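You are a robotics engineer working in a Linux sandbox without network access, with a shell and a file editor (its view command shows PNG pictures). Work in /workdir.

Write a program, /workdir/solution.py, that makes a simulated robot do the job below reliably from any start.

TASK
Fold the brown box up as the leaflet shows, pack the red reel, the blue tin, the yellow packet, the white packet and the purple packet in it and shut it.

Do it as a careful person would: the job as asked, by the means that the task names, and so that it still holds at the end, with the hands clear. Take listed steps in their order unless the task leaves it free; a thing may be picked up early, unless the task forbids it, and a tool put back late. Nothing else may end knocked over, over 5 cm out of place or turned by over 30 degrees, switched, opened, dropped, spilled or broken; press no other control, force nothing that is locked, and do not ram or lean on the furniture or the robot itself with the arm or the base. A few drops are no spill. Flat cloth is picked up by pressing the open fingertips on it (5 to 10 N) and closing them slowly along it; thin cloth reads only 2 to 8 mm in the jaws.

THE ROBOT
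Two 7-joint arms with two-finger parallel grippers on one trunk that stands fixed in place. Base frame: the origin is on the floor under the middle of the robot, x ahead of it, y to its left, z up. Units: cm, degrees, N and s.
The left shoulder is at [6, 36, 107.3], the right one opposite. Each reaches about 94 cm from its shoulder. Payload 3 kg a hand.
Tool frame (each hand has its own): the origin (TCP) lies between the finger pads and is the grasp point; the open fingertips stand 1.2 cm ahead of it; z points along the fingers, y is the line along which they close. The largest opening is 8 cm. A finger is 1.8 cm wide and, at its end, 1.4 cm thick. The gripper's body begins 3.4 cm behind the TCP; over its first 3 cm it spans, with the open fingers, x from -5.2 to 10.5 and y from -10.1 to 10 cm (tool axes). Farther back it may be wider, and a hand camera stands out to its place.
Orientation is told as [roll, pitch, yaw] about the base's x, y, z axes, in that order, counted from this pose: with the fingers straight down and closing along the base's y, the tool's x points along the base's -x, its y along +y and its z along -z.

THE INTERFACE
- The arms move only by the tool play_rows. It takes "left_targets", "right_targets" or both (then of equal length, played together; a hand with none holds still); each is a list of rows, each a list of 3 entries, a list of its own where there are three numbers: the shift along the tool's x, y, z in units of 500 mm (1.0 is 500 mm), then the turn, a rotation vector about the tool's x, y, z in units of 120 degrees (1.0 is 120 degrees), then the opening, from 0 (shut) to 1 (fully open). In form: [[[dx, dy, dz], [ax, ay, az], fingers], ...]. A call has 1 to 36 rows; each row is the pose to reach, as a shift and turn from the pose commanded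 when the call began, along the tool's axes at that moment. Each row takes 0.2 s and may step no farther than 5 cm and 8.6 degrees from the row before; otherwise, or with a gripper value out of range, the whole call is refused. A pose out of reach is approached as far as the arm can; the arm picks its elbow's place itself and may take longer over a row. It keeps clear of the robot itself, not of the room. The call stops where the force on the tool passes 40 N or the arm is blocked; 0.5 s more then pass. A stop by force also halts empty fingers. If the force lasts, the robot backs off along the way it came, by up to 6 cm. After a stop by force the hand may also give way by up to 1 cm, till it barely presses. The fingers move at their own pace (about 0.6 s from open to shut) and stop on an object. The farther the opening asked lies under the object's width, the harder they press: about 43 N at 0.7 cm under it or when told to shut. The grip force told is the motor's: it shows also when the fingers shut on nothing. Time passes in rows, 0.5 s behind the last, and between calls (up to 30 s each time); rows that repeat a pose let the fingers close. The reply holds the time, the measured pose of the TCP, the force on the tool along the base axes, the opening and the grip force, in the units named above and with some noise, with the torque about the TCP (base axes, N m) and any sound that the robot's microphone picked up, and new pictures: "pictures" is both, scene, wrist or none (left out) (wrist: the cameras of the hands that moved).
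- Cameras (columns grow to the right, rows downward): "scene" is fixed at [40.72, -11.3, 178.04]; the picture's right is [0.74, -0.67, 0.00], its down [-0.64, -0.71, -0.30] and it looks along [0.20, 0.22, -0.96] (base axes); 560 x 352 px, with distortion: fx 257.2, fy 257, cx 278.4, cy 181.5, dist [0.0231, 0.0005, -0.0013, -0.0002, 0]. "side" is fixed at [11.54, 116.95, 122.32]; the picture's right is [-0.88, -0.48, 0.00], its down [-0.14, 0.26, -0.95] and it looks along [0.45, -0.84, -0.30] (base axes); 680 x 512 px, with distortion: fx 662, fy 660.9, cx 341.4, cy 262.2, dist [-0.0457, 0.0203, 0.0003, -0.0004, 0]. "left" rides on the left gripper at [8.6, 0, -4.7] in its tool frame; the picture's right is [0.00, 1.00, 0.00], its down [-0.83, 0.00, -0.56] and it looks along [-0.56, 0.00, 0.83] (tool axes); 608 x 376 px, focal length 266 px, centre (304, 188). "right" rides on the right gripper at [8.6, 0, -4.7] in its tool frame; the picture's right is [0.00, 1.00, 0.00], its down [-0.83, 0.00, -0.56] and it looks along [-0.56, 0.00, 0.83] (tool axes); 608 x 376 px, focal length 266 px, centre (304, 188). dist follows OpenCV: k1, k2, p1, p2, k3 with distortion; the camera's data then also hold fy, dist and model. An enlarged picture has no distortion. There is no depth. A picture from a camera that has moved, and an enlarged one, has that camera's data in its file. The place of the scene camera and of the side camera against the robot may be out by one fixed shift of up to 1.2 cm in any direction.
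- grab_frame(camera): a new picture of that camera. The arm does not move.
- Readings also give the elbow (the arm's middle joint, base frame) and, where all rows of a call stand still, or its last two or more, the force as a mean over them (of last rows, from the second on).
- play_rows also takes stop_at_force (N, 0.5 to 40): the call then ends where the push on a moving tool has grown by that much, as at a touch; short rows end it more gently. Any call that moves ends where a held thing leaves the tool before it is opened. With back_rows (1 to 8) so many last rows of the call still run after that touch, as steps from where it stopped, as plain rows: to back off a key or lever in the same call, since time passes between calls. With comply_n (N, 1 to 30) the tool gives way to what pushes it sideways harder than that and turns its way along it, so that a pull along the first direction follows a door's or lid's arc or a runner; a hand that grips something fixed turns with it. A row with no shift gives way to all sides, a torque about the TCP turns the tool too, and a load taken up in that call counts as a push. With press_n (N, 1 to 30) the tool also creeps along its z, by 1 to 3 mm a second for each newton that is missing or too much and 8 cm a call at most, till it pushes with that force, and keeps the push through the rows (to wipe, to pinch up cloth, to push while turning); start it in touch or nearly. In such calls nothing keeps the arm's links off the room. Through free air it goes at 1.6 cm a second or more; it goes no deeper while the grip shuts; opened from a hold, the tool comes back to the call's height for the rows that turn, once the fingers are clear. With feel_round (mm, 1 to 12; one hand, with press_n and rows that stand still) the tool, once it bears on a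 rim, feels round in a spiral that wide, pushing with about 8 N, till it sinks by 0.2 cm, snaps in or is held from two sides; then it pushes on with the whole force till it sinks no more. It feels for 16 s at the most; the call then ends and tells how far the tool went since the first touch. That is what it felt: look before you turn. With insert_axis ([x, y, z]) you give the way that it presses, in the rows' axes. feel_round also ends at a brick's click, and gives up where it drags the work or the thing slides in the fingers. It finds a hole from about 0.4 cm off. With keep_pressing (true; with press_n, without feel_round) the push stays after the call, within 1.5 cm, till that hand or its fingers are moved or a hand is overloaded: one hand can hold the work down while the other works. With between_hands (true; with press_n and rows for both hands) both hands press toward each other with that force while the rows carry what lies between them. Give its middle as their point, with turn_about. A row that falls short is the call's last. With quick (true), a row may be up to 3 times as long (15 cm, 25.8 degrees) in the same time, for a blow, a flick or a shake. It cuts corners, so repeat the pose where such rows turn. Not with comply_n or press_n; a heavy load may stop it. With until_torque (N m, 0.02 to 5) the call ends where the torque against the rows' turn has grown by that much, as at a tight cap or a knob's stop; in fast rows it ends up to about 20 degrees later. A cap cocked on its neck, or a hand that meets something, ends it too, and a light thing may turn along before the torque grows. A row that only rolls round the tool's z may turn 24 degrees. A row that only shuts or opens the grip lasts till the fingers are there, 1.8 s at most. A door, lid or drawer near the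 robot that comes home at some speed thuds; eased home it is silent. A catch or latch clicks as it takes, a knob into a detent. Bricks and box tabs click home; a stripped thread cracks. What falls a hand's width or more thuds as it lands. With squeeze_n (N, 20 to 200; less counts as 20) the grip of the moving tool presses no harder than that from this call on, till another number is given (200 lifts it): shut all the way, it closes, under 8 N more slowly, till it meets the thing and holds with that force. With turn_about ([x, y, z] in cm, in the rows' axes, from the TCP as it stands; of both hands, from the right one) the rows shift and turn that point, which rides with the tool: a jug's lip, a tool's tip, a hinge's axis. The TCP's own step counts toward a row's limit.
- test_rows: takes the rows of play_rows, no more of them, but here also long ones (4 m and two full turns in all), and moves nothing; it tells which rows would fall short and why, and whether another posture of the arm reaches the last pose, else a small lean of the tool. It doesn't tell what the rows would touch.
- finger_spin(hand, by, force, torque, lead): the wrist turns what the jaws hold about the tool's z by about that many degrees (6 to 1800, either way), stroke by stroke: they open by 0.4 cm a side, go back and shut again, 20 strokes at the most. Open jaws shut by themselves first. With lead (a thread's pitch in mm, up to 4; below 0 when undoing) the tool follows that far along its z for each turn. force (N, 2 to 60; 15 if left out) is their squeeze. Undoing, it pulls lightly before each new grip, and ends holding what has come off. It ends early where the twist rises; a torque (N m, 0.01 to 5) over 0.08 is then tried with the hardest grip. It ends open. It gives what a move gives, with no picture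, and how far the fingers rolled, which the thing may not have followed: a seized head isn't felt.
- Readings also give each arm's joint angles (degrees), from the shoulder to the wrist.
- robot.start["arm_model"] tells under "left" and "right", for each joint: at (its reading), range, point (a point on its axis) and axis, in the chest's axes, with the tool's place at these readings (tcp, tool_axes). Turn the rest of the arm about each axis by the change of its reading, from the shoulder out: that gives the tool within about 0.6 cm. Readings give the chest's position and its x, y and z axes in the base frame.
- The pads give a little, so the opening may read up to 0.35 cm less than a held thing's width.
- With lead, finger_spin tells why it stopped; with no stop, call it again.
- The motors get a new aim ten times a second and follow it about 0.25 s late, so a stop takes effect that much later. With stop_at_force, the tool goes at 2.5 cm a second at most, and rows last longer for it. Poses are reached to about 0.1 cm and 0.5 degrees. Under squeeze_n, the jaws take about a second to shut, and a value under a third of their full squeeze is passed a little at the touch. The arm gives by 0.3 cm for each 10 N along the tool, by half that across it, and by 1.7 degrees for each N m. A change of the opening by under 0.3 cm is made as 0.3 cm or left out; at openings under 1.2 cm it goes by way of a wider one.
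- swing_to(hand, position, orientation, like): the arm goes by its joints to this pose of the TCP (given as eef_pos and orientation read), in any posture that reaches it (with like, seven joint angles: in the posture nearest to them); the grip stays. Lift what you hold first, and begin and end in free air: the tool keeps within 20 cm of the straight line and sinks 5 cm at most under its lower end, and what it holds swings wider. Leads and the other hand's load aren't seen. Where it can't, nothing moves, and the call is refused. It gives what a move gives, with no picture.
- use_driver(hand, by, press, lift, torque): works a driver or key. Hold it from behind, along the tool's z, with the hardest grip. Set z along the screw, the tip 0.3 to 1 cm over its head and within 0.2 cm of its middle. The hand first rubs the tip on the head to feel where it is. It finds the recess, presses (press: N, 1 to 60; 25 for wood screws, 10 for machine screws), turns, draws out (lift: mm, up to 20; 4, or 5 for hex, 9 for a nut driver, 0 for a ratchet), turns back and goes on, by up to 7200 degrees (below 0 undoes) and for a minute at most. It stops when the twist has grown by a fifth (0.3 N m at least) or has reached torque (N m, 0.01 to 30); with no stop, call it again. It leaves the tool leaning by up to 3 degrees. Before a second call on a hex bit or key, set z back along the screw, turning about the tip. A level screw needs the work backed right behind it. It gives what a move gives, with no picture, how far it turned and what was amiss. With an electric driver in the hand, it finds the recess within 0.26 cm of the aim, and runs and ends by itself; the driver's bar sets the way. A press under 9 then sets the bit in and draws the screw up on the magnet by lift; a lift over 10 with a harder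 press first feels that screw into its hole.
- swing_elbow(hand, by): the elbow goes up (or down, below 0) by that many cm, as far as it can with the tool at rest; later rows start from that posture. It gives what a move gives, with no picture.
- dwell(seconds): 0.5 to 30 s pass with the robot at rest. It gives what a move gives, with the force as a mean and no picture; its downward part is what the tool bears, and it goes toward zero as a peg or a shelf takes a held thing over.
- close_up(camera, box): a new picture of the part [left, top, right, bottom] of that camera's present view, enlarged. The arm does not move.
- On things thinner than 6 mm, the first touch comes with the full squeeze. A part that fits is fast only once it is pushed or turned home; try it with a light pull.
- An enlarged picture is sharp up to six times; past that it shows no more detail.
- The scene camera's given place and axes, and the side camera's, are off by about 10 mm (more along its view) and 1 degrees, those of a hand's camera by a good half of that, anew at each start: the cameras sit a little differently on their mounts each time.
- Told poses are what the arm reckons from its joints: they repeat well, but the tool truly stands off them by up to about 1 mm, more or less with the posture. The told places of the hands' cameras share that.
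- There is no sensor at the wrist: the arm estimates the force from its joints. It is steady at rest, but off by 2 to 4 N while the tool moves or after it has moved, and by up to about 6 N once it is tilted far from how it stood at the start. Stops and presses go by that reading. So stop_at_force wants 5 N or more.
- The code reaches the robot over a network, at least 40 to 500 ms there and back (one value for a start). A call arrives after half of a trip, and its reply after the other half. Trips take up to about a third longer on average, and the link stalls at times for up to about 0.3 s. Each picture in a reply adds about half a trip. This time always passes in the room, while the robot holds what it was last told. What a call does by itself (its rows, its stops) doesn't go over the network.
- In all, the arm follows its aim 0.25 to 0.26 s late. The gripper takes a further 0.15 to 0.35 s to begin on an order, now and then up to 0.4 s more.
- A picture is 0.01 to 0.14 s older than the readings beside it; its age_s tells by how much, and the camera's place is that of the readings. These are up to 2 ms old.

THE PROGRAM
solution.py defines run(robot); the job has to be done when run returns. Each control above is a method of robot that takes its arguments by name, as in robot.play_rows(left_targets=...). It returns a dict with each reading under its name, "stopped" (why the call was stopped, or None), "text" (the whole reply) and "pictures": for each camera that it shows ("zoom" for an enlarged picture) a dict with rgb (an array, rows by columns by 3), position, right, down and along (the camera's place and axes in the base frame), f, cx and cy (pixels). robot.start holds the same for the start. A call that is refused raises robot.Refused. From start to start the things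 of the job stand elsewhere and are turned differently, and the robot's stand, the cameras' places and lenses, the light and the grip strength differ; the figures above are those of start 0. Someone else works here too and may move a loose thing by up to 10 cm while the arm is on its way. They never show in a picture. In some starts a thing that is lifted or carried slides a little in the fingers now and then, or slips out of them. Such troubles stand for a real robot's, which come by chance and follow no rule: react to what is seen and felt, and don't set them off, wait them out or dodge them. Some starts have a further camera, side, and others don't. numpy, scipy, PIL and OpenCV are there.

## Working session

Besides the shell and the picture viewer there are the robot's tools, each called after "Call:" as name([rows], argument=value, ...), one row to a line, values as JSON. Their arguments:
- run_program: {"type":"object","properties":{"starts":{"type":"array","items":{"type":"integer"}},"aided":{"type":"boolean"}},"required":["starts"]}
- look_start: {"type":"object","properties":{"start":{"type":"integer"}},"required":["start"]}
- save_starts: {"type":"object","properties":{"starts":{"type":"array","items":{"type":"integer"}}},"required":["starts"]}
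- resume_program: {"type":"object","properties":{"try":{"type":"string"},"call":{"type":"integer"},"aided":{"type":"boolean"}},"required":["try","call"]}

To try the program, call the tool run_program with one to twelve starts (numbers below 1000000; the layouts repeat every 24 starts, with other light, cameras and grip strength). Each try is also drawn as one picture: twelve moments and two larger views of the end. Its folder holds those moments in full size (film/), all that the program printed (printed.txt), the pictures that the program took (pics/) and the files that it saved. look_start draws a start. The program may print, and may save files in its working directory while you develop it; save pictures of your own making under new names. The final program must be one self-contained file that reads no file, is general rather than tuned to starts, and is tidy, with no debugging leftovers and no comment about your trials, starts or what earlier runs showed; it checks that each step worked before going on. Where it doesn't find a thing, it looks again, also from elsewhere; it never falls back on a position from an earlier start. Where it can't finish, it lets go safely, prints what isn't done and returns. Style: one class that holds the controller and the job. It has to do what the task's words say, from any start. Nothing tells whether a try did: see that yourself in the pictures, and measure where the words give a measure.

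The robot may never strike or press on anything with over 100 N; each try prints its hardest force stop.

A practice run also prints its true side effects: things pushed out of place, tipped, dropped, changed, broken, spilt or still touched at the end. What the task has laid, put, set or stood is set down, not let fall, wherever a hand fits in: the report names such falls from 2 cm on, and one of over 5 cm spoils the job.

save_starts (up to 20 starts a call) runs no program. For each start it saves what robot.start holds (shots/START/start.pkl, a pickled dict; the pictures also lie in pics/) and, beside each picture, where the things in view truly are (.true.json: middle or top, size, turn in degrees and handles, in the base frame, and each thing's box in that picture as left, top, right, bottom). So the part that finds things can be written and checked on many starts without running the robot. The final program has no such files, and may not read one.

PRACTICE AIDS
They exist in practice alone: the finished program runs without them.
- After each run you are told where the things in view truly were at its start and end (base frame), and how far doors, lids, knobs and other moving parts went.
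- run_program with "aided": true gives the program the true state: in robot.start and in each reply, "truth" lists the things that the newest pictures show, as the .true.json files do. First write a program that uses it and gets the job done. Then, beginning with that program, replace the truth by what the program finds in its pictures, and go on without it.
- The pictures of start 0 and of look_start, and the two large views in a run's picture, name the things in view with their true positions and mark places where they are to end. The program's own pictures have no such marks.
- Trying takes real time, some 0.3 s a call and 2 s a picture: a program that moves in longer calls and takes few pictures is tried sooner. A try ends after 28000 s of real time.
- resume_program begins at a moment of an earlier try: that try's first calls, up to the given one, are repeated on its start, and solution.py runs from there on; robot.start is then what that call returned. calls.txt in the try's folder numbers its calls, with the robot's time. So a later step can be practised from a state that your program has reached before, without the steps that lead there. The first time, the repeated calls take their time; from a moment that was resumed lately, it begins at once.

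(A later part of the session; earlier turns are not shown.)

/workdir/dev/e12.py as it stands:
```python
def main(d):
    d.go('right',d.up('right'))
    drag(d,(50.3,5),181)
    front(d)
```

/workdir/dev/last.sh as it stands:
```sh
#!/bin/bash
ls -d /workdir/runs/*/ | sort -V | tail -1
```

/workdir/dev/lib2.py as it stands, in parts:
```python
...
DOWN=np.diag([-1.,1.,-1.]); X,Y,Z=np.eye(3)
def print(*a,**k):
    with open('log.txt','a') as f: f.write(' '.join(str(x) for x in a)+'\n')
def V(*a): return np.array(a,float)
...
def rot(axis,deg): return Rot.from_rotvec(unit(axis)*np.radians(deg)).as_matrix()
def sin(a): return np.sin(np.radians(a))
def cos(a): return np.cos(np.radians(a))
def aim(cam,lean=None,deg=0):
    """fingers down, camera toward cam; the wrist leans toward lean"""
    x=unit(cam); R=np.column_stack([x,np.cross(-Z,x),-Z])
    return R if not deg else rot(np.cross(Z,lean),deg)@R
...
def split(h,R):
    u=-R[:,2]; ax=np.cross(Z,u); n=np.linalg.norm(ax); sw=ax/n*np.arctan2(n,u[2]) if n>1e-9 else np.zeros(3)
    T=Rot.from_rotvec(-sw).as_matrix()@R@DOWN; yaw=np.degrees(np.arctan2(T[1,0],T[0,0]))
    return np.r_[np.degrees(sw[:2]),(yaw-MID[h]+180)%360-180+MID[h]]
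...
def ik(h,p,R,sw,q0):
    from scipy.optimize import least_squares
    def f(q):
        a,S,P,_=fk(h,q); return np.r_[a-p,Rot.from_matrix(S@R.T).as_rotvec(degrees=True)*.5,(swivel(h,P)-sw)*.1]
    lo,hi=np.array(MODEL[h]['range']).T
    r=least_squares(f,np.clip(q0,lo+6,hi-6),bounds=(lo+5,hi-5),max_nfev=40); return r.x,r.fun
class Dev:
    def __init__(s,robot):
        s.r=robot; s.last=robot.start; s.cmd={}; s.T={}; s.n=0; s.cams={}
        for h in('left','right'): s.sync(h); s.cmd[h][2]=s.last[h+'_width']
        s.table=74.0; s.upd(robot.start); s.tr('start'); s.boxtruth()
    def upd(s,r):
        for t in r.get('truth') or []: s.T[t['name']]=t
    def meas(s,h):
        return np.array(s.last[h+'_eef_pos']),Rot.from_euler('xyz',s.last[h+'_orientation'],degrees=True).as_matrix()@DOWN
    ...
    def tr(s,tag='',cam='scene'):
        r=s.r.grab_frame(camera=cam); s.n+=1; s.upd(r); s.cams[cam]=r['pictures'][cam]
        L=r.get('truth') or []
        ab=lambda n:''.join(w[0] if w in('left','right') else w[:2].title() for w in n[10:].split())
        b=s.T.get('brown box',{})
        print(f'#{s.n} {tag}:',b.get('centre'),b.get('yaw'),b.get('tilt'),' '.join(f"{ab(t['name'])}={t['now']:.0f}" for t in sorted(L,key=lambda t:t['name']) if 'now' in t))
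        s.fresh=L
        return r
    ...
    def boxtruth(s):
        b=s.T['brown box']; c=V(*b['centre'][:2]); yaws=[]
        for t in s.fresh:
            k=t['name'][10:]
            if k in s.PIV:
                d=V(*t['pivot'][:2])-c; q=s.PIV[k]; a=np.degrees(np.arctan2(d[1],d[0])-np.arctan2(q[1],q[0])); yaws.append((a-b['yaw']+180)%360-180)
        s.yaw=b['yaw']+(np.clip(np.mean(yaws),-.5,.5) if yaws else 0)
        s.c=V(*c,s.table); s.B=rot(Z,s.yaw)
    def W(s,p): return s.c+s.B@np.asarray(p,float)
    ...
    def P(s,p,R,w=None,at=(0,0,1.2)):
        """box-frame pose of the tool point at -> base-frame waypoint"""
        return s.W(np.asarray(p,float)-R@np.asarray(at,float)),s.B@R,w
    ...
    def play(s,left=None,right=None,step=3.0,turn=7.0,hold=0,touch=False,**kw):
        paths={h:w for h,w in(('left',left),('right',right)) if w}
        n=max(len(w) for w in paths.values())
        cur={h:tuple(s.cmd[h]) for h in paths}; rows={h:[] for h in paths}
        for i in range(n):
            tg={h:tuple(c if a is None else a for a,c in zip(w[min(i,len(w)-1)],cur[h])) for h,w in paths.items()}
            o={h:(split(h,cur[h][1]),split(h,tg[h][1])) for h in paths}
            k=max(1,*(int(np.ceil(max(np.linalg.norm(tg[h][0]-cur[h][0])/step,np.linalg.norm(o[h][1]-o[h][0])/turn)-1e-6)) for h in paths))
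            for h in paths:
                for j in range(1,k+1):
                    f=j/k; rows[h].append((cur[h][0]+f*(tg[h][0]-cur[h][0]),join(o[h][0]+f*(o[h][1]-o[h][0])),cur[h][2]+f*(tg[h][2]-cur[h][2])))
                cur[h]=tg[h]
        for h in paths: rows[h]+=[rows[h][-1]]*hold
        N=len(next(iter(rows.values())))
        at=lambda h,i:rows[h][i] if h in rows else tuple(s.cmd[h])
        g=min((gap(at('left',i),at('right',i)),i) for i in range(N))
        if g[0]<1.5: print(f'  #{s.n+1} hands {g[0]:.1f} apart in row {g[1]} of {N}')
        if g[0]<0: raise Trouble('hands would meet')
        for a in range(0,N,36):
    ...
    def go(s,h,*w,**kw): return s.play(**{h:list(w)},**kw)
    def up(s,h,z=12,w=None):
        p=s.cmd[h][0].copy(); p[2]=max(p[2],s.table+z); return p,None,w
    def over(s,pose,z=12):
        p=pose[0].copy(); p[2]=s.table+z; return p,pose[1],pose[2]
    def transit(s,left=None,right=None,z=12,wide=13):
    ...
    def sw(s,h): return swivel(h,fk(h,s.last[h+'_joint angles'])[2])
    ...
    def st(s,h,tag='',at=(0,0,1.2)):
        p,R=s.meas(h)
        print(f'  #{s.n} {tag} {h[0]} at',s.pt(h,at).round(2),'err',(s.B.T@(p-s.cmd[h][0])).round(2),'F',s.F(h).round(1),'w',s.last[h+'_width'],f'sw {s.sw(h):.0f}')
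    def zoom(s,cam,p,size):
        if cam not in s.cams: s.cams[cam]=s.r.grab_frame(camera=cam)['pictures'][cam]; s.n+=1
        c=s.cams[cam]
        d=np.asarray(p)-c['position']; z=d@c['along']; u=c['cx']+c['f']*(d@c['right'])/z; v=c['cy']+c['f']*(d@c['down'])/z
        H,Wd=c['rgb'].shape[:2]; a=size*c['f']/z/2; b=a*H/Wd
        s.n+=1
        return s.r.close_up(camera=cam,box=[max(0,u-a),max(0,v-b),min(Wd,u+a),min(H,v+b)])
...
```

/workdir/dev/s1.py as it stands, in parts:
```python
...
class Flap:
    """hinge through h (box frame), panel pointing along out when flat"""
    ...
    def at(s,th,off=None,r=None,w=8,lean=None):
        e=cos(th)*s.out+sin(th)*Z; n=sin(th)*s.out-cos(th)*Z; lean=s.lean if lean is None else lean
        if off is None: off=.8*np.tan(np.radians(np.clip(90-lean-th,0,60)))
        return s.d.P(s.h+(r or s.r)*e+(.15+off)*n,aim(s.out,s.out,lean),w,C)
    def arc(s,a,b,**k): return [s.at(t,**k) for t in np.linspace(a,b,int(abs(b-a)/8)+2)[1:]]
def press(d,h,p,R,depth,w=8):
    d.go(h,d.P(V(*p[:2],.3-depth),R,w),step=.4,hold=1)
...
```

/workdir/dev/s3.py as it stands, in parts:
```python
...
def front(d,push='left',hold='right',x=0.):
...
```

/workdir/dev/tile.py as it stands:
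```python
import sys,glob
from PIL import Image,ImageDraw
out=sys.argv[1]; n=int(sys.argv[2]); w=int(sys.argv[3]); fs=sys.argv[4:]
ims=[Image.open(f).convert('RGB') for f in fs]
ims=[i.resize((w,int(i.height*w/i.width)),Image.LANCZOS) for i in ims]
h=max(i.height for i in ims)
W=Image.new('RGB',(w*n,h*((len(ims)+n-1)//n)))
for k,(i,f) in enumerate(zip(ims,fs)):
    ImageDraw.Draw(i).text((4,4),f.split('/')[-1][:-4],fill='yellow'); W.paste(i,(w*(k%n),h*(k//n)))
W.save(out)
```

View /workdir/start0/pics/000_scene.png

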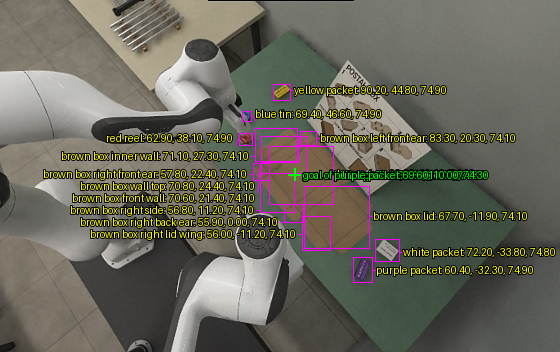

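```bash
cd /workdir && ls runs runs/023* runs/023*/pics runs/023*/film; cat runs/023*/log.txt; ls runs/004*/pics
```

```text
runs:
003_start0
004_start0
005_start0
006_start0
007_start0
008_start0
009_start0
010_start0
011_start0
012_start18
013_start18
014_start18
015_start18
016_start18
017_start18
018_start18
019_start18
020_start18
021_start18
022_start18
023_start18

runs/023_start18:
calls.txt
film
film.png
log.txt
pics
printed.txt
solution.py

runs/023_start18/film:
00_92s.png
01_100s.png
02_113s.png
03_119s.png
04_135s.png
05_145s.png
06_163s.png
07_172s.png
08_192s.png
09_195s.png
10_202s.png
11_202s.png

runs/023_start18/pics:
140_scene.json
140_scene.png
141_scene.json
141_scene.png
145_scene.json
145_scene.png
146_side.json
146_side.png
147_zoom.json
147_zoom.png
#1 start: [54.8, 2.7, 74.1] 152.0 0 BaWa=-0 FrWa=0 lBaEa=84 lSi=79 Li=0 rBaEa=83 rFrEa=84 rSi=78 WaTo=0
  #4 ! stopped in row 4 (right hand): the force on the tool passed its limit at 61 N (the readings are from after the stop); the commanded pose is now the measured one
TROUBLE blocked
  #4  l at [ -2.9  -11.96   1.04] err [0. 0. 0.] F [0.2 0.5 1.1] w 0.0 sw 17
  #4  r at [-5.81 18.13  0.32] err [0. 0. 0.] F [ 1.2 -0.4  0.8] w 0.0 sw 16
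#5 trouble: [54.8, 2.7, 74.2] 152.0 0 BaWa=0 FrWa=-0 InWa=-0 lBaEa=84 lFrEa=85 lLiWi=1 Li=-0 rFrEa=84 WaTo=0
000_left.json
000_left.png
000_right.json
000_right.png
000_scene.json
000_scene.png
000_side.json
000_side.png
001_zoom.json
001_zoom.png
002_zoom.json
002_zoom.png
003_zoom.json
003_zoom.png
004_zoom.json
004_zoom.png
006_zoom.json
006_zoom.png
007_zoom.json
007_zoom.png
008_zoom.json
008_zoom.png
009_zoom.json
009_zoom.png
```

```bash
cd /workdir && python3 dev/tile.py dev/t.png 2 680 runs/004_start0/pics/001_zoom.png runs/004_start0/pics/002_zoom.png runs/004_start0/pics/003_zoom.png runs/023_start18/pics/147_zoom.png; tail -12 runs/023_start18/calls.txt | cut -c1-300
```

```text
106 185.8 s close_up
107 190.5 s dwell
108 192.3 s play_rows
109 195.1 s play_rows
110 195.2 s grab_frame
111 195.3 s grab_frame
112 196.8 s play_rows
113 200.1 s play_rows
114 201.8 s play_rows
115 201.9 s grab_frame
116 202.0 s grab_frame
117 202.1 s close_up
```

View /workdir/dev/t.png

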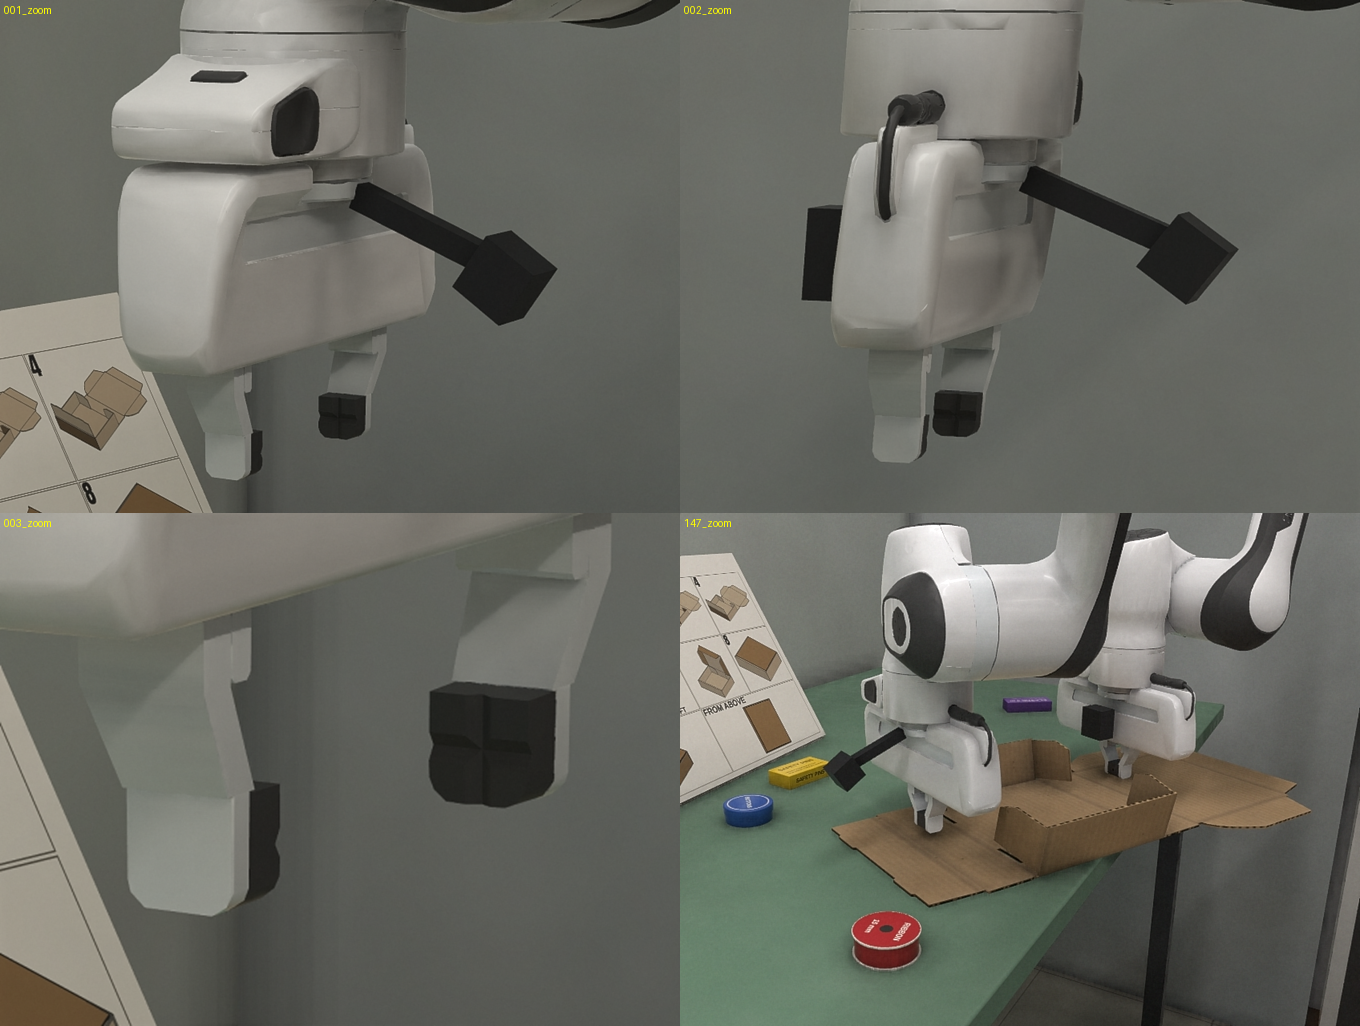

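```bash
cd /workdir && python3 - <<'E'
s=open('dev/lib2.py').read()
old="""            for h in paths:
                for j in range(1,k+1):
                    f=j/k; rows[h]"""
new="""            fs=[j/k for j in range(1,k+1)]
            D=max(np.linalg.norm(tg[h][0]-cur[h][0]) for h in paths)
            if i==n-1 and D/k>1.0:
                left_=[0.]
                for g in(.25,.55,1.0,1.6,2.4):
                    if g<D/k and left_[-1]+g<D-.3: left_.append(left_[-1]+g)
                f0=1-left_[-1]/D; k0=int(np.ceil(k*f0-1e-6))
                fs=[f0*j/k0 for j in range(1,k0)]+[1-l/D for l in left_[::-1]]
            for h in paths:
                for f in fs:
                    rows[h]"""
assert old in s
open('dev/lib2.py','w').write(s.replace(old,new))
E
cat dev/lib2.py dev/s1.py dev/s2.py dev/s3.py dev/e12.py > solution.py; python3 -c "import ast;ast.parse(open('/workdir/solution.py').read())"
```

```text
(no output)
```

Call:
resume_program(try="022_start18", call=110, aided=true)

```text
start 18: the program ran to its end; ended at 207 s after 9 calls; force stops 1, the hardest at 44 N; side effects: parcel front is still touched; parcel lid is still touched; picture: runs/024_start18/film.png
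truly, at the start (base frame, cm): brown box middle [62.7, -2.3, 74.1], turned 174.0 degrees; red reel middle [55.1, 31.9, 74.9], turned 101.0 degrees; brown box inside top [62.7, -2.5, 74.3], turned 174.0 degrees; blue tin middle [82.2, 17.5, 74.9], turned 138.0 degrees; yellow packet middle [85.5, 4.7, 74.9], turned -98.0 degrees; white packet middle [63.6, -46.1, 74.8], turned -78.0 degrees; purple packet middle [74.8, -43.0, 74.9], turned 38.0 degrees; brown box lid middle [60.4, -24.3, 74.1], turned to 0.0 degrees (shut 90.0, open 0.0); brown box inner wall middle [64.5, 14.8, 74.1], turned to -0.0 degrees (shut 90.0, open 0.0); brown box wall top middle [64.2, 11.9, 74.1], turned to -0.0 degrees (shut 90.0, open 0.0); brown box front wall middle [63.8, 9.0, 74.1], turned to -0.0 degrees (shut 90.0, open 0.0); brown box lid flap middle [59.3, -34.6, 74.1], turned to 0.0 degrees (shut 90.0, open 0.0); brown box right front ear middle [51.1, 10.2, 74.1], turned to -0.0 degrees (shut 90.0, open 0.0); brown box back wall middle [61.5, -13.6, 74.1], turned to -0.0 degrees (shut 90.0, open 0.0); brown box right lid wing middle [48.7, -23.5, 74.1], turned to 0.0 degrees (shut 90.0, open 0.0); brown box left lid wing middle [72.1, -25.9, 74.1], turned to 0.0 degrees (shut 90.0, open 0.0)
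truly, at the end (base frame, cm): brown box middle [54.0, 3.3, 74.2], turned 157.0 degrees; red reel middle [55.1, 31.9, 74.9], turned 101.0 degrees; brown box inside top [53.9, 3.1, 74.3], turned 157.0 degrees; blue tin middle [82.2, 17.5, 74.9], turned 138.0 degrees; yellow packet middle [85.5, 4.7, 74.9], turned -98.0 degrees; white packet middle [63.6, -46.1, 74.8], turned -78.0 degrees; purple packet middle [74.8, -43.0, 74.9], turned 38.0 degrees; brown box front wall middle [58.3, 13.7, 74.1], turned to -0.0 degrees (shut 90.0, open 0.0); brown box wall top middle [59.5, 16.5, 74.2], turned to 0.1 degrees (shut 90.0, open 0.0); brown box left front ear middle [64.5, 8.2, 77.3], turned to 85.2 degrees (shut 90.0, open 0.0); brown box inner wall middle [60.6, 19.2, 74.2], turned to -0.0 degrees (shut 90.0, open 0.0); brown box left lid wing middle [56.2, -22.0, 74.2], turned to 1.4 degrees (shut 90.0, open 0.0); brown box lid middle [45.5, -17.1, 74.1], turned to 0.0 degrees (shut 90.0, open 0.0); brown box back wall middle [49.6, -7.2, 74.1], turned to -0.0 degrees (shut 90.0, open 0.0); brown box left back ear middle [57.9, -7.7, 77.3], turned to 83.6 degrees (shut 90.0, open 0.0); brown box right front ear middle [50.1, 14.3, 77.3], turned to 83.8 degrees (shut 90.0, open 0.0)
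truly, parts that move: brown box lid turns from 90 (shut) to 0 (open) degrees: 0 at the start, 0 to 0 on the way, 0 at the end; brown box inner wall turns from 90 (shut) to 0 (open) degrees: -0 at the start, -0 to -0 on the way, -0 at the end; brown box wall top turns from 90 (shut) to 0 (open) degrees: -0 at the start, -0 to 0.1 on the way, 0.1 at the end; brown box front wall turns from 90 (shut) to 0 (open) degrees: -0 at the start, -0 to -0 on the way, -0 at the end; brown box lid flap turns from 90 (shut) to 0 (open) degrees: 0 at the start, 0 to 0 on the way, 0 at the end; brown box right front ear turns from 90 (shut) to 0 (open) degrees: -0 at the start, -0 to 83.9 on the way, 83.8 at the end; brown box back wall turns from 90 (shut) to 0 (open) degrees: -0 at the start, -0 to -0 on the way, -0 at the end; brown box right lid wing turns from 90 (shut) to 0 (open) degrees: 0 at the start, 0 to 0 on the way, 0 at the end
```

```bash
cd /workdir && D=$(sh dev/last.sh); cat $D/log.txt; tail -10 $D/calls.txt; ls $D/pics; python3 dev/tile.py dev/t.png 2 680 $D/pics/*zoom.png $D/film/11*
```

```text
#1 start: [54.8, 2.7, 74.1] 152.0 0 BaWa=-0 FrWa=0 lBaEa=84 lSi=79 Li=0 rBaEa=83 rFrEa=84 rSi=78 WaTo=0
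  #6 ! stopped in row 6 (right hand): the force on the tool passed its limit at 44 N (the readings are from after the stop); the commanded pose is now the measured one
TROUBLE blocked
  #6  l at [-11.98  -7.19   0.35] err [0. 0. 0.] F [0.3 0.1 3. ] w 0.0 sw 15
  #6  r at [-1.4  21.14  0.33] err [0. 0. 0.] F [-0.  -0.3  1.2] w 0.29 sw 17
#7 trouble: [54.0, 3.3, 74.2] 157.0 0 BaWa=-0 FrWa=-0 InWa=-0 lBaEa=84 lFrEa=85 lLiWi=1 Li=0 rFrEa=84 WaTo=0
110 195.2 s grab_frame
111 195.3 s grab_frame
112 197.3 s play_rows
113 201.2 s play_rows
114 203.2 s play_rows
115 204.6 s play_rows
116 206.3 s play_rows
117 206.3 s grab_frame
118 206.5 s grab_frame
119 206.6 s close_up
141_scene.json
141_scene.png
142_scene.json
142_scene.png
149_scene.json
149_scene.png
150_side.json
150_side.png
151_zoom.json
151_zoom.png
```

View /workdir/dev/t.png

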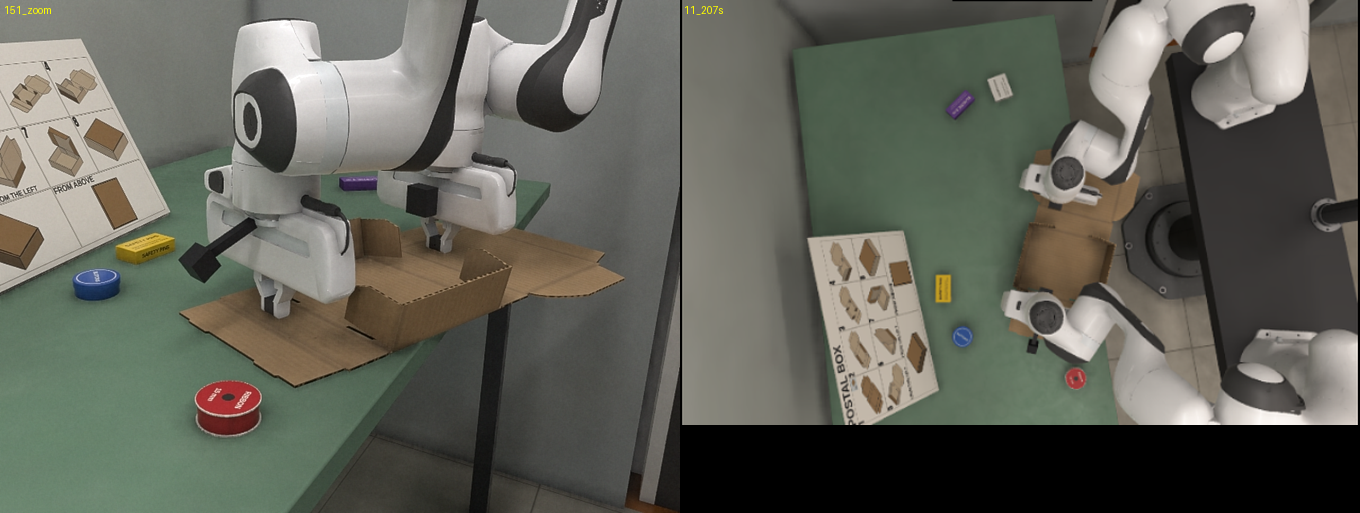

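```bash
cd /workdir && cat runs/024_start18/printed.txt | head -20; cat runs/024_start18/pics/150_side.json | head -c 600; python3 - <<'E'
exec(open('dev/lib2.py').read().split('class Dev')[0].replace("def print","def _print"))
B=rot(Z,152); c=V(54.8,2.7,74)
for sw in(10,17,25,35,45):
  p=c+B@V(-6,18,1.5); R=B@aim(Y)
  q,e=ik('right',p,R,sw,V(-40,40,70,130,-45,60,0)); print(sw,p.round(),q.round(),e.round(2))
E
```

```text
{"position": [28.08, 72.54, 106.36], "right": [-0.8721, -0.4892, 0.0], "down": [-0.1352, 0.2411, -0.961], "along": [0.4702, -0.8382, -0.2764], "f": 611.7, "cx": 341.4, "cy": 262.2, "fy": 610.6, "dist": [-0.0457, 0.0203, 0.0003, -0.0004, 0], "model": "radial", "age_s": 0.029}10 [ 52. -16.  76.] [  0.  31.  19. 133. -31.  19. -16.] [ 0. -0.  0.  0. -0. -0.  0.]
17 [ 52. -16.  76.] [-12.  35.  30. 132. -45.  23.  -6.] [ 0. -0.  0. -0. -0. -0.  0.]
25 [ 52. -16.  76.] [-23.  40.  40. 130. -57.  29.   1.] [-0. -0.  0.  0.  0.  0.  0.]
35 [ 52. -16.  76.] [-33.  47.  50. 129. -67.  37.   6.] [ 0.  0. -0. -0. -0. -0.  0.]
45 [ 52. -16.  76.] [-40.  55.  57. 128. -76.  45.  10.] [-0. -0.  0. -0. -0. -0. -0.]
```

```bash
cd /workdir && cat > dev/e13.py <<'E'
def J(d,tag):
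    for h in('left','right'): print(tag,h,d.last[h+'_joint angles'],'z',round(d.last[h+'_eef_pos'][2]-75.2,2),'F',d.last[h+'_contact_force'],f'sw {d.sw(h):.0f}')
def drag(d,c,yaw,pl=V(-3,-12,.3),pr=V(-6,18,.3)):
    RL,RR=aim(-Y),aim(Y)
    d.transit(d.over(d.P(pl,RL,0),5),d.over(d.P(pr,RR,0),5)); J(d,'over')
    d.play([d.over(d.P(pl,RL,0),2)],[d.over(d.P(pr,RR,0),2)],step=.8); J(d,'near')
    dn=V(0,0,-.4)
    d.play([d.P(pl+dn,RL)],[d.P(pr+dn,RR)],step=.4,hold=1); J(d,'down')
    c0,y0=d.c.copy(),d.yaw; yaw=y0+(yaw-y0+180)%360-180; A=[];B=[]
    for f in np.linspace(0,1.08,9)[1:]:
        d.c=c0+f*(V(*c,74)-c0); d.B=rot(Z,y0+f*(yaw-y0))
        d.play([d.P(pl+dn,RL)],[d.P(pr+dn,RR)],step=.4,hold=1); J(d,round(f,2))
    d.play([d.up('left')],[d.up('right')]); d.tr('dragged'); d.boxtruth()
def main(d):
    J(d,'start')
    d.go('right',d.up('right'))
    drag(d,(50.3,5),181)
    front(d)
E
cat dev/lib2.py dev/s1.py dev/s2.py dev/s3.py dev/e13.py > solution.py
```

```text
(no output)
```

Call:
resume_program(try="022_start18", call=110, aided=true)

```text
start 18: the program ran to its end; ended at 231 s after 23 calls; force stops 1, the hardest at 44 N; side effects: parcel is still touched; parcel back is still touched; picture: runs/025_start18/film.png
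truly, at the start (base frame, cm): brown box middle [62.7, -2.3, 74.1], turned 174.0 degrees; red reel middle [55.1, 31.9, 74.9], turned 101.0 degrees; brown box inside top [62.7, -2.5, 74.3], turned 174.0 degrees; blue tin middle [82.2, 17.5, 74.9], turned 138.0 degrees; yellow packet middle [85.5, 4.7, 74.9], turned -98.0 degrees; white packet middle [63.6, -46.1, 74.8], turned -78.0 degrees; purple packet middle [74.8, -43.0, 74.9], turned 38.0 degrees; brown box lid middle [60.4, -24.3, 74.1], turned to 0.0 degrees (shut 90.0, open 0.0); brown box inner wall middle [64.5, 14.8, 74.1], turned to -0.0 degrees (shut 90.0, open 0.0); brown box wall top middle [64.2, 11.9, 74.1], turned to -0.0 degrees (shut 90.0, open 0.0); brown box front wall middle [63.8, 9.0, 74.1], turned to -0.0 degrees (shut 90.0, open 0.0); brown box lid flap middle [59.3, -34.6, 74.1], turned to 0.0 degrees (shut 90.0, open 0.0); brown box right front ear middle [51.1, 10.2, 74.1], turned to -0.0 degrees (shut 90.0, open 0.0); brown box back wall middle [61.5, -13.6, 74.1], turned to -0.0 degrees (shut 90.0, open 0.0); brown box right lid wing middle [48.7, -23.5, 74.1], turned to 0.0 degrees (shut 90.0, open 0.0); brown box left lid wing middle [72.1, -25.9, 74.1], turned to 0.0 degrees (shut 90.0, open 0.0)
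truly, at the end (base frame, cm): brown box middle [50.9, 5.4, 74.1], turned -180.0 degrees; red reel middle [55.1, 31.9, 74.9], turned 101.0 degrees; brown box inside top [50.9, 5.2, 74.3], turned -180.0 degrees; blue tin middle [82.2, 17.5, 74.9], turned 138.0 degrees; yellow packet middle [85.5, 4.7, 74.9], turned -98.0 degrees; white packet middle [63.6, -46.1, 74.8], turned -78.0 degrees; purple packet middle [74.8, -43.0, 74.9], turned 38.0 degrees; brown box back wall middle [50.9, -5.9, 74.1], turned to -0.0 degrees (shut 90.0, open 0.0); brown box right back ear middle [43.1, -3.3, 77.3], turned to 83.1 degrees (shut 90.0, open 0.0); brown box left back ear middle [58.7, -3.2, 77.3], turned to 83.5 degrees (shut 90.0, open 0.0); brown box right side middle [40.2, 5.3, 76.8], turned to 78.2 degrees (shut 90.0, open 0.0); brown box left side middle [61.5, 5.5, 76.8], turned to 78.6 degrees (shut 90.0, open 0.0); brown box lid middle [51.0, -16.7, 74.1], turned to 0.0 degrees (shut 90.0, open 0.0); brown box inner wall middle [50.7, 22.7, 74.2], turned to -0.0 degrees (shut 90.0, open 0.0); brown box right front ear middle [43.0, 14.0, 77.3], turned to 83.7 degrees (shut 90.0, open 0.0); brown box wall top middle [50.8, 19.7, 74.2], turned to 0.1 degrees (shut 90.0, open 0.0)
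truly, parts that move: brown box lid turns from 90 (shut) to 0 (open) degrees: 0 at the start, 0 to 0 on the way, 0 at the end; brown box inner wall turns from 90 (shut) to 0 (open) degrees: -0 at the start, -0 to -0 on the way, -0 at the end; brown box wall top turns from 90 (shut) to 0 (open) degrees: -0 at the start, -0 to 0.1 on the way, 0.1 at the end; brown box front wall turns from 90 (shut) to 0 (open) degrees: -0 at the start, -0 to -0 on the way, 0 at the end; brown box lid flap turns from 90 (shut) to 0 (open) degrees: 0 at the start, 0 to 0 on the way, 0 at the end; brown box right front ear turns from 90 (shut) to 0 (open) degrees: -0 at the start, -0 to 83.9 on the way, 83.7 at the end; brown box back wall turns from 90 (shut) to 0 (open) degrees: -0 at the start, -0 to -0 on the way, -0 at the end; brown box right lid wing turns from 90 (shut) to 0 (open) degrees: 0 at the start, 0 to 0 on the way, 0 at the end
```

```bash
cd /workdir && D=$(sh dev/last.sh); cat $D/log.txt; tail -3 $D/calls.txt; ls $D/pics | grep zoom.png
```

```text
#1 start: [54.8, 2.7, 74.1] 152.0 0 BaWa=-0 FrWa=0 lBaEa=84 lSi=79 Li=0 rBaEa=83 rFrEa=84 rSi=78 WaTo=0
start left [-47.4, 29.7, 60.1, 144.3, 4.2, 19.2, -115.1] z 8.82 F [-0.2, 0.1, 1.6] sw 26
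start right [-11.1, 46.4, 42.5, 120.7, -56.9, 35.7, -79.6] z 0.32 F [-3.3, -2.8, 20.1] sw 30
over left [-3.2, 41.2, 26.5, 109.2, -29.0, 36.5, -76.8] z 3.74 F [-1.5, 0.6, 1.2] sw 17
over right [-14.0, 30.4, 32.5, 134.1, -39.7, 25.1, -10.2] z 3.01 F [0.6, 1.0, 0.4] sw 16
near left [-1.7, 44.8, 24.5, 107.7, -30.7, 34.3, -75.8] z 0.8 F [0.4, 0.9, 1.4] sw 17
near right [-10.5, 34.1, 28.2, 132.4, -43.5, 22.7, -7.4] z 0.34 F [-3.6, -1.5, 10.0] sw 16
down left [-1.3, 45.4, 24.0, 107.5, -31.1, 33.7, -75.5] z 0.36 F [-1.5, 1.8, 12.5] sw 17
down right [-10.3, 34.2, 27.9, 132.3, -43.6, 22.5, -7.1] z 0.31 F [-9.8, -4.5, 32.9] sw 16
0.14 left [-1.4, 43.5, 23.2, 110.6, -30.7, 31.7, -71.6] z 0.36 F [3.9, 0.6, 7.5] sw 16
0.14 right [-11.0, 35.1, 28.9, 130.9, -43.7, 23.8, -11.1] z 0.29 F [-13.1, -3.1, 32.5] sw 17
0.27 left [-1.4, 41.7, 22.3, 114.0, -30.3, 29.9, -68.0] z 0.34 F [3.6, -1.2, 9.2] sw 15
0.27 right [-11.4, 36.0, 29.4, 129.5, -44.3, 24.6, -14.7] z 0.29 F [-13.3, -4.8, 33.0] sw 17
0.4 left [-1.2, 39.6, 21.3, 117.6, -30.0, 27.5, -63.8] z 0.36 F [4.1, -1.0, 7.4] sw 14
0.4 right [-11.9, 37.1, 30.2, 128.0, -44.7, 25.7, -18.9] z 0.28 F [-12.2, -4.8, 31.9] sw 18
0.54 left [-1.1, 37.9, 20.6, 120.8, -29.4, 25.8, -60.5] z 0.33 F [4.1, -0.9, 8.3] sw 13
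0.54 right [-12.4, 38.2, 31.2, 126.3, -44.7, 27.1, -23.0] z 0.3 F [-12.9, -6.2, 32.0] sw 19
0.68 left [-0.7, 36.1, 19.6, 124.1, -28.9, 23.9, -56.4] z 0.34 F [6.2, 1.0, 10.7] sw 12
0.68 right [-12.3, 39.2, 31.5, 124.7, -45.5, 27.8, -26.2] z 0.31 F [-9.5, -5.5, 30.8] sw 20
0.81 left [-0.1, 34.4, 18.6, 127.2, -28.4, 22.1, -52.7] z 0.36 F [3.6, -0.5, 11.9] sw 11
0.81 right [-13.5, 40.9, 33.4, 122.8, -47.1, 29.7, -29.3] z 0.28 F [-10.4, -6.0, 29.9] sw 22
0.94 left [0.8, 32.7, 17.3, 130.3, -28.1, 20.1, -48.5] z 0.36 F [3.5, 0.5, 9.2] sw 10
0.94 right [-13.4, 42.1, 34.2, 120.9, -47.2, 31.2, -33.2] z 0.3 F [-10.5, -6.1, 29.5] sw 23
1.08 left [1.4, 31.2, 16.5, 133.1, -27.4, 18.4, -44.9] z 0.36 F [4.6, 1.1, 10.1] sw 9
1.08 right [-13.3, 43.4, 35.0, 118.9, -47.2, 32.7, -37.1] z 0.28 F [-10.9, -8.1, 29.6] sw 24
#16 dragged: [50.8, 5.4, 74.1] -180.0 0 BaWa=0 FrWa=0 InWa=-0 lBaEa=84 lFrEa=85 lLiWi=1 Li=-0 rFrEa=84 WaTo=0
  #18 elbow left [ -36.1   -7.2   40.   163.2   68.2   43.2 -145.9] -> [-105.   30.   96.  169.   15.   19. -110.] got [-105.0, 29.6, 97.0, 168.8, 15.7, 19.5, -110.5] sw 30 in 2.8s None
  #20 ! stopped in row 5 (right hand): the force on the tool passed its limit at 44 N (the readings are from after the stop); the commanded pose is now the measured one
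TROUBLE blocked
  #20  l at [ 12.46 -22.39   3.97] err [ 0.06 -0.01 -0.05] F [ 1.6 -0.3 -0.3] w 7.8 sw 35
  #20  r at [0.06 8.35 0.33] err [0. 0. 0.] F [ 1.5 -0.2  2.1] w 7.8 sw 35
#21 trouble: [50.8, 5.4, 74.1] -180.0 0 BaWa=0 FrWa=0 InWa=-0 lBaEa=84 lSi=79 Li=-0 rBaEa=83 rFrEa=84 rSi=78 WaTo=0
131 231.2 s grab_frame
132 231.3 s grab_frame
133 231.4 s close_up
166_zoom.png
```

```bash
cd /workdir
cat > dev/e14.py <<'E'
def main(d):
    front(d)
E
cat dev/lib2.py dev/s1.py dev/s2.py dev/s3.py dev/e14.py > solution.py; sed -n '124,128p' runs/025_start18/calls.txt
```

```text
124 218.6 s play_rows
125 220.6 s play_rows
126 220.9 s grab_frame
127 224.6 s play_rows
128 227.4 s swing_to
```

Call:
resume_program(try="025_start18", call=126, aided=true)

```text
start 18: the program ran to its end; ended at 266 s after 28 calls; force stops 1, the hardest at 41 N; side effects: parcel inner is still touched; picture: runs/026_start18/film.png
truly, at the start (base frame, cm): brown box middle [62.7, -2.3, 74.1], turned 174.0 degrees; red reel middle [55.1, 31.9, 74.9], turned 101.0 degrees; brown box inside top [62.7, -2.5, 74.3], turned 174.0 degrees; blue tin middle [82.2, 17.5, 74.9], turned 138.0 degrees; yellow packet middle [85.5, 4.7, 74.9], turned -98.0 degrees; white packet middle [63.6, -46.1, 74.8], turned -78.0 degrees; purple packet middle [74.8, -43.0, 74.9], turned 38.0 degrees; brown box lid middle [60.4, -24.3, 74.1], turned to 0.0 degrees (shut 90.0, open 0.0); brown box inner wall middle [64.5, 14.8, 74.1], turned to -0.0 degrees (shut 90.0, open 0.0); brown box wall top middle [64.2, 11.9, 74.1], turned to -0.0 degrees (shut 90.0, open 0.0); brown box front wall middle [63.8, 9.0, 74.1], turned to -0.0 degrees (shut 90.0, open 0.0); brown box lid flap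 middle [59.3, -34.6, 74.1], turned to 0.0 degrees (shut 90.0, open 0.0); brown box right front ear middle [51.1, 10.2, 74.1], turned to -0.0 degrees (shut 90.0, open 0.0); brown box back wall middle [61.5, -13.6, 74.1], turned to -0.0 degrees (shut 90.0, open 0.0); brown box right lid wing middle [48.7, -23.5, 74.1], turned to 0.0 degrees (shut 90.0, open 0.0); brown box left lid wing middle [72.1, -25.9, 74.1], turned to 0.0 degrees (shut 90.0, open 0.0)
truly, at the end (base frame, cm): brown box middle [51.5, 4.1, 74.1], turned -180.0 degrees; red reel middle [55.1, 31.9, 74.9], turned 101.0 degrees; brown box inside top [51.5, 3.9, 74.3], turned -180.0 degrees; blue tin middle [82.2, 17.5, 74.9], turned 138.0 degrees; yellow packet middle [85.5, 4.7, 74.9], turned -98.0 degrees; white packet middle [63.6, -46.1, 74.8], turned -78.0 degrees; purple packet middle [74.8, -43.0, 74.9], turned 38.0 degrees; brown box wall top middle [51.4, 12.4, 79.7], turned to 37.9 degrees (shut 90.0, open 0.0); brown box inner wall middle [51.4, 9.5, 80.1], turned to 48.1 degrees (shut 90.0, open 0.0); brown box front wall middle [51.4, 12.6, 76.8], turned to 91.4 degrees (shut 90.0, open 0.0); brown box right front ear middle [43.7, 11.9, 77.2], turned to 98.1 degrees (shut 90.0, open 0.0); brown box left front ear middle [59.1, 12.0, 77.2], turned to 98.1 degrees (shut 90.0, open 0.0); brown box lid middle [51.7, -18.1, 74.2], turned to -0.8 degrees (shut 90.0, open 0.0); brown box back wall middle [51.6, -7.3, 74.2], turned to 0.6 degrees (shut 90.0, open 0.0); brown box right back ear middle [43.8, -4.7, 77.2], turned to 83.0 degrees (shut 90.0, open 0.0); brown box right side middle [40.9, 4.0, 76.8], turned to 80.4 degrees (shut 90.0, open 0.0)
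truly, parts that move: brown box lid turns from 90 (shut) to 0 (open) degrees: 0 at the start, -0.8 to 0 on the way, -0.8 at the end; brown box inner wall turns from 90 (shut) to 0 (open) degrees: -0 at the start, -0 to 48.1 on the way, 48.1 at the end; brown box wall top turns from 90 (shut) to 0 (open) degrees: -0 at the start, -0 to 40.9 on the way, 37.9 at the end; brown box front wall turns from 90 (shut) to 0 (open) degrees: -0 at the start, -0 to 93.7 on the way, 91.4 at the end; brown box lid flap turns from 90 (shut) to 0 (open) degrees: 0 at the start, 0 to 0 on the way, 0 at the end; brown box right front ear turns from 90 (shut) to 0 (open) degrees: -0 at the start, -0 to 108 on the way, 98.1 at the end; brown box back wall turns from 90 (shut) to 0 (open) degrees: -0 at the start, -0 to 0.6 on the way, 0.6 at the end; brown box right lid wing turns from 90 (shut) to 0 (open) degrees: 0 at the start, 0 to 0 on the way, 0 at the end
```

```bash
cd /workdir && D=$(sh dev/last.sh); cat $D/log.txt; python3 dev/tile.py dev/t.png 3 500 $D/pics/*zoom.png
```

```text
#1 start: [50.8, 5.4, 74.1] -180.0 0 BaWa=0 FrWa=0 InWa=-0 lBaEa=84 lFrEa=85 lLiWi=1 Li=-0 rFrEa=84 WaTo=0
  #3 elbow left [ -36.3   -7.3   40.4  163.4   68.5   43.  -146.2] -> [-105.   30.   96.  169.   15.   19. -111.] got [-104.5, 30.4, 95.6, 169.1, 12.9, 18.8, -109.1] sw 30 in 2.9s None
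  #5  r at [-0.04  8.34  0.31] err [-0.03  0.04  0.81] F [ 2.8  4.3 19. ] w 7.82 sw 36
  #6 75 l at [ 12.46 -11.44   9.82] err [ 0.06 -0.06  0.04] F [ 0.1 -3.4  0.7] w 7.8 sw 35
#7 : [50.9, 5.4, 74.1] -180.0 0 BaWa=-0 FrWa=69 InWa=7 lBaEa=84 lSi=79 Li=0 rBaEa=83 rFrEa=84 rSi=78 WaTo=8
#9 rest: [50.9, 5.4, 74.1] -180.0 0 BaWa=-0 FrWa=32 InWa=1 lBaEa=84 lSi=79 Li=0 rBaEa=83 rFrEa=84 rSi=78 WaTo=1
  #12 85 l at [ 0.04 -9.7  10.16] err [ 0.05 -0.03  0.05] F [-0.3 -2.1 -0.2] w 0.0 sw 17
#13 : [50.9, 5.5, 74.1] -180.0 0 BaWa=-0 FrWa=82 InWa=4 lBaEa=84 lFrEa=88 lSi=78 rBaEa=83 rFrEa=87 rSi=78 WaTo=5
#16 : [50.9, 5.5, 74.1] -180.0 0 BaWa=-0 FrWa=88 InWa=4 lBaEa=84 lFrEa=89 lSi=78 rBaEa=83 rFrEa=89 rSi=78 WaTo=5
  #17 60 l at [ 0.04 -9.74  6.12] err [0.03 0.04 0.23] F [-1.  -1.4  5.1] w 7.97 sw 21
#18 : [50.9, 5.5, 74.1] -180.0 0 BaWa=-0 FrWa=94 InWa=13 lBaEa=84 lFrEa=109 lSi=78 rBaEa=83 rFrEa=108 rSi=78 WaTo=36
#22 alone: [50.9, 5.5, 74.1] -180.0 0 BaWa=0 FrWa=93 InWa=13 lFrEa=105 lSi=78 Li=-0 rFrEa=105 rSi=78 WaTo=38
  #23 100 l at [-0.21 -8.58  5.85] err [-0.21 -0.07  0.83] F [ 2.2 -7.5 17.1] w 7.9 sw 6
#24 : [51.2, 4.6, 74.1] -180.0 0 BaWa=0 FrWa=93 InWa=42 lFrEa=108 lSi=80 Li=-1 rFrEa=108 rSi=80 WaTo=41
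  #26 ! stopped in row 4 (left hand): the force on the tool passed its limit at 41 N (the readings are from after the stop); the commanded pose is now the measured one
TROUBLE blocked
  #26  l at [-0.57 -8.22  6.04] err [0. 0. 0.] F [-0.5 -0.4  7.3] w 7.92 sw 4
  #26  r at [-0.01 20.36  9.43] err [-0.    0.06 -0.07] F [ 0.2  0.2 -0.9] w 7.82 sw 30
#27 trouble: [51.5, 4.1, 74.1] -180.0 0 BaWa=1 FrWa=92 InWa=48 lFrEa=98 Li=-1 rBaEa=83 rFrEa=98 rSi=80 WaTo=38
```

View /workdir/dev/t.png

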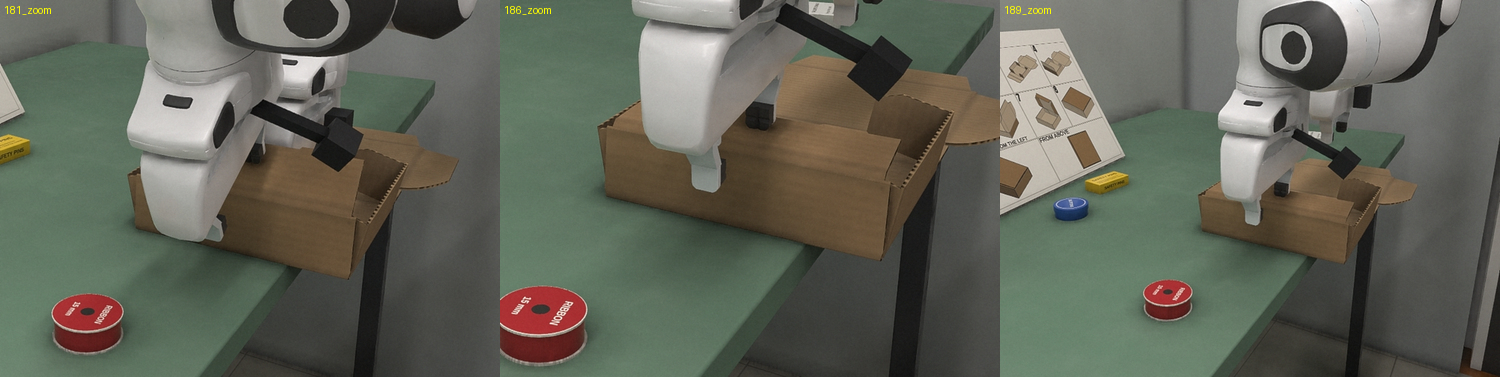

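```bash
cd /workdir && cat > dev/s4.py <<'E'
def front(d,push='left',hold='right',x=0.):
    t=-Y; h=V(x,-8.65,.15); RH=aim(-X); hp=d.P((0,10,.3),RH,8)
    f=Flap(d,(12.4,-8.65,.15),t,10.0); a=f.at(0,1.3,13)
    d.transit(**{push:d.over(a,5),hold:d.over(hp,2.2)}); press(d,hold,(0,10),RH,.9); d.st(hold)
    d.go(push,a,f.at(0,1.3),*f.arc(0,75),step=1,hold=3)
    d.go(push,*f.arc(75,40),f.at(25,r=14),step=1.5); d.tr('rest')
    R0=aim(X); k=np.sign(R0[:,1]@Y)
    def dirn(a): return cos(a)*t+sin(a)*Z
    def G(t1,ph,roll,w,r=3.4,off=0):
        e=dirn(t1+ph); n=dirn(t1+ph-90); yh=cos(roll)*Y+sin(roll)*Z
        p=h+5.31*dirn(t1)+.67*dirn(t1+ph/2)+r*e+(.15+off+max(0,-1.18*yh@n))*n
        if w is None: w=p[1]+8.8+(90-t1)*.06
        return d.P(p,aim(X,t,roll),w,(0,k*w/2,1.2))
    pad=lambda:(0,k*d.last[push+'_width']/2,1.2)
    d.transit(**{push:G(20,0,25,0,7,.6)})
    d.go(push,G(20,0,25,0,3.4,.6),*[G(v,0,25,0,3.4,np.interp(v,[20,60],[.6,0])) for v in range(25,76,10)],G(85,0,25,5.5),step=1); d.st(push,85,pad()); d.tr()
    T1=lambda ph:np.interp(ph,[0,50,85,120,180],[88,88,83,85,90]); RO=lambda ph:np.interp(ph,[85,115],[25,0])
    def seg(a,b,w,**k):
        d.go(push,*[G(T1(v),v,RO(v),w) for v in np.linspace(a,b,int((b-a)/8)+2)],step=.6,hold=1); d.st(push,b,pad()); d.tr()
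    seg(0,60,5.5); seg(60,85,5.5); d.zoom('side',d.W([0,-5,5]),35)
    p=d.cmd[hold][0]; d.go(hold,(p+1.5*Z,None,None),(p+6*Z+d.B@Y*2,None,None),(p+10*Z+d.B@Y*12,None,None)); d.tr('alone')
    seg(85,100,5.5); seg(100,115,5.5); d.zoom('side',d.W([0,-5,4]),35)
    for a,b in((115,130),(130,150),(150,170)): seg(a,b,None)
    d.zoom('side',d.W([0,-5,4]),35)
    d.go(push,d.P((x,-8.32,2.3),R0,.5),step=.5,hold=3); d.st(push,'pinch'); d.tr(); print(d.last['text'][-300:])
    d.go(push,(None,None,3),hold=3); d.go(push,d.up(push)); d.tr('free'); d.zoom('side',d.W([0,0,4]),45)
E
cat dev/lib2.py dev/s1.py dev/s2.py dev/s3.py dev/s4.py dev/e14.py > solution.py
```

```text
(no output)
```

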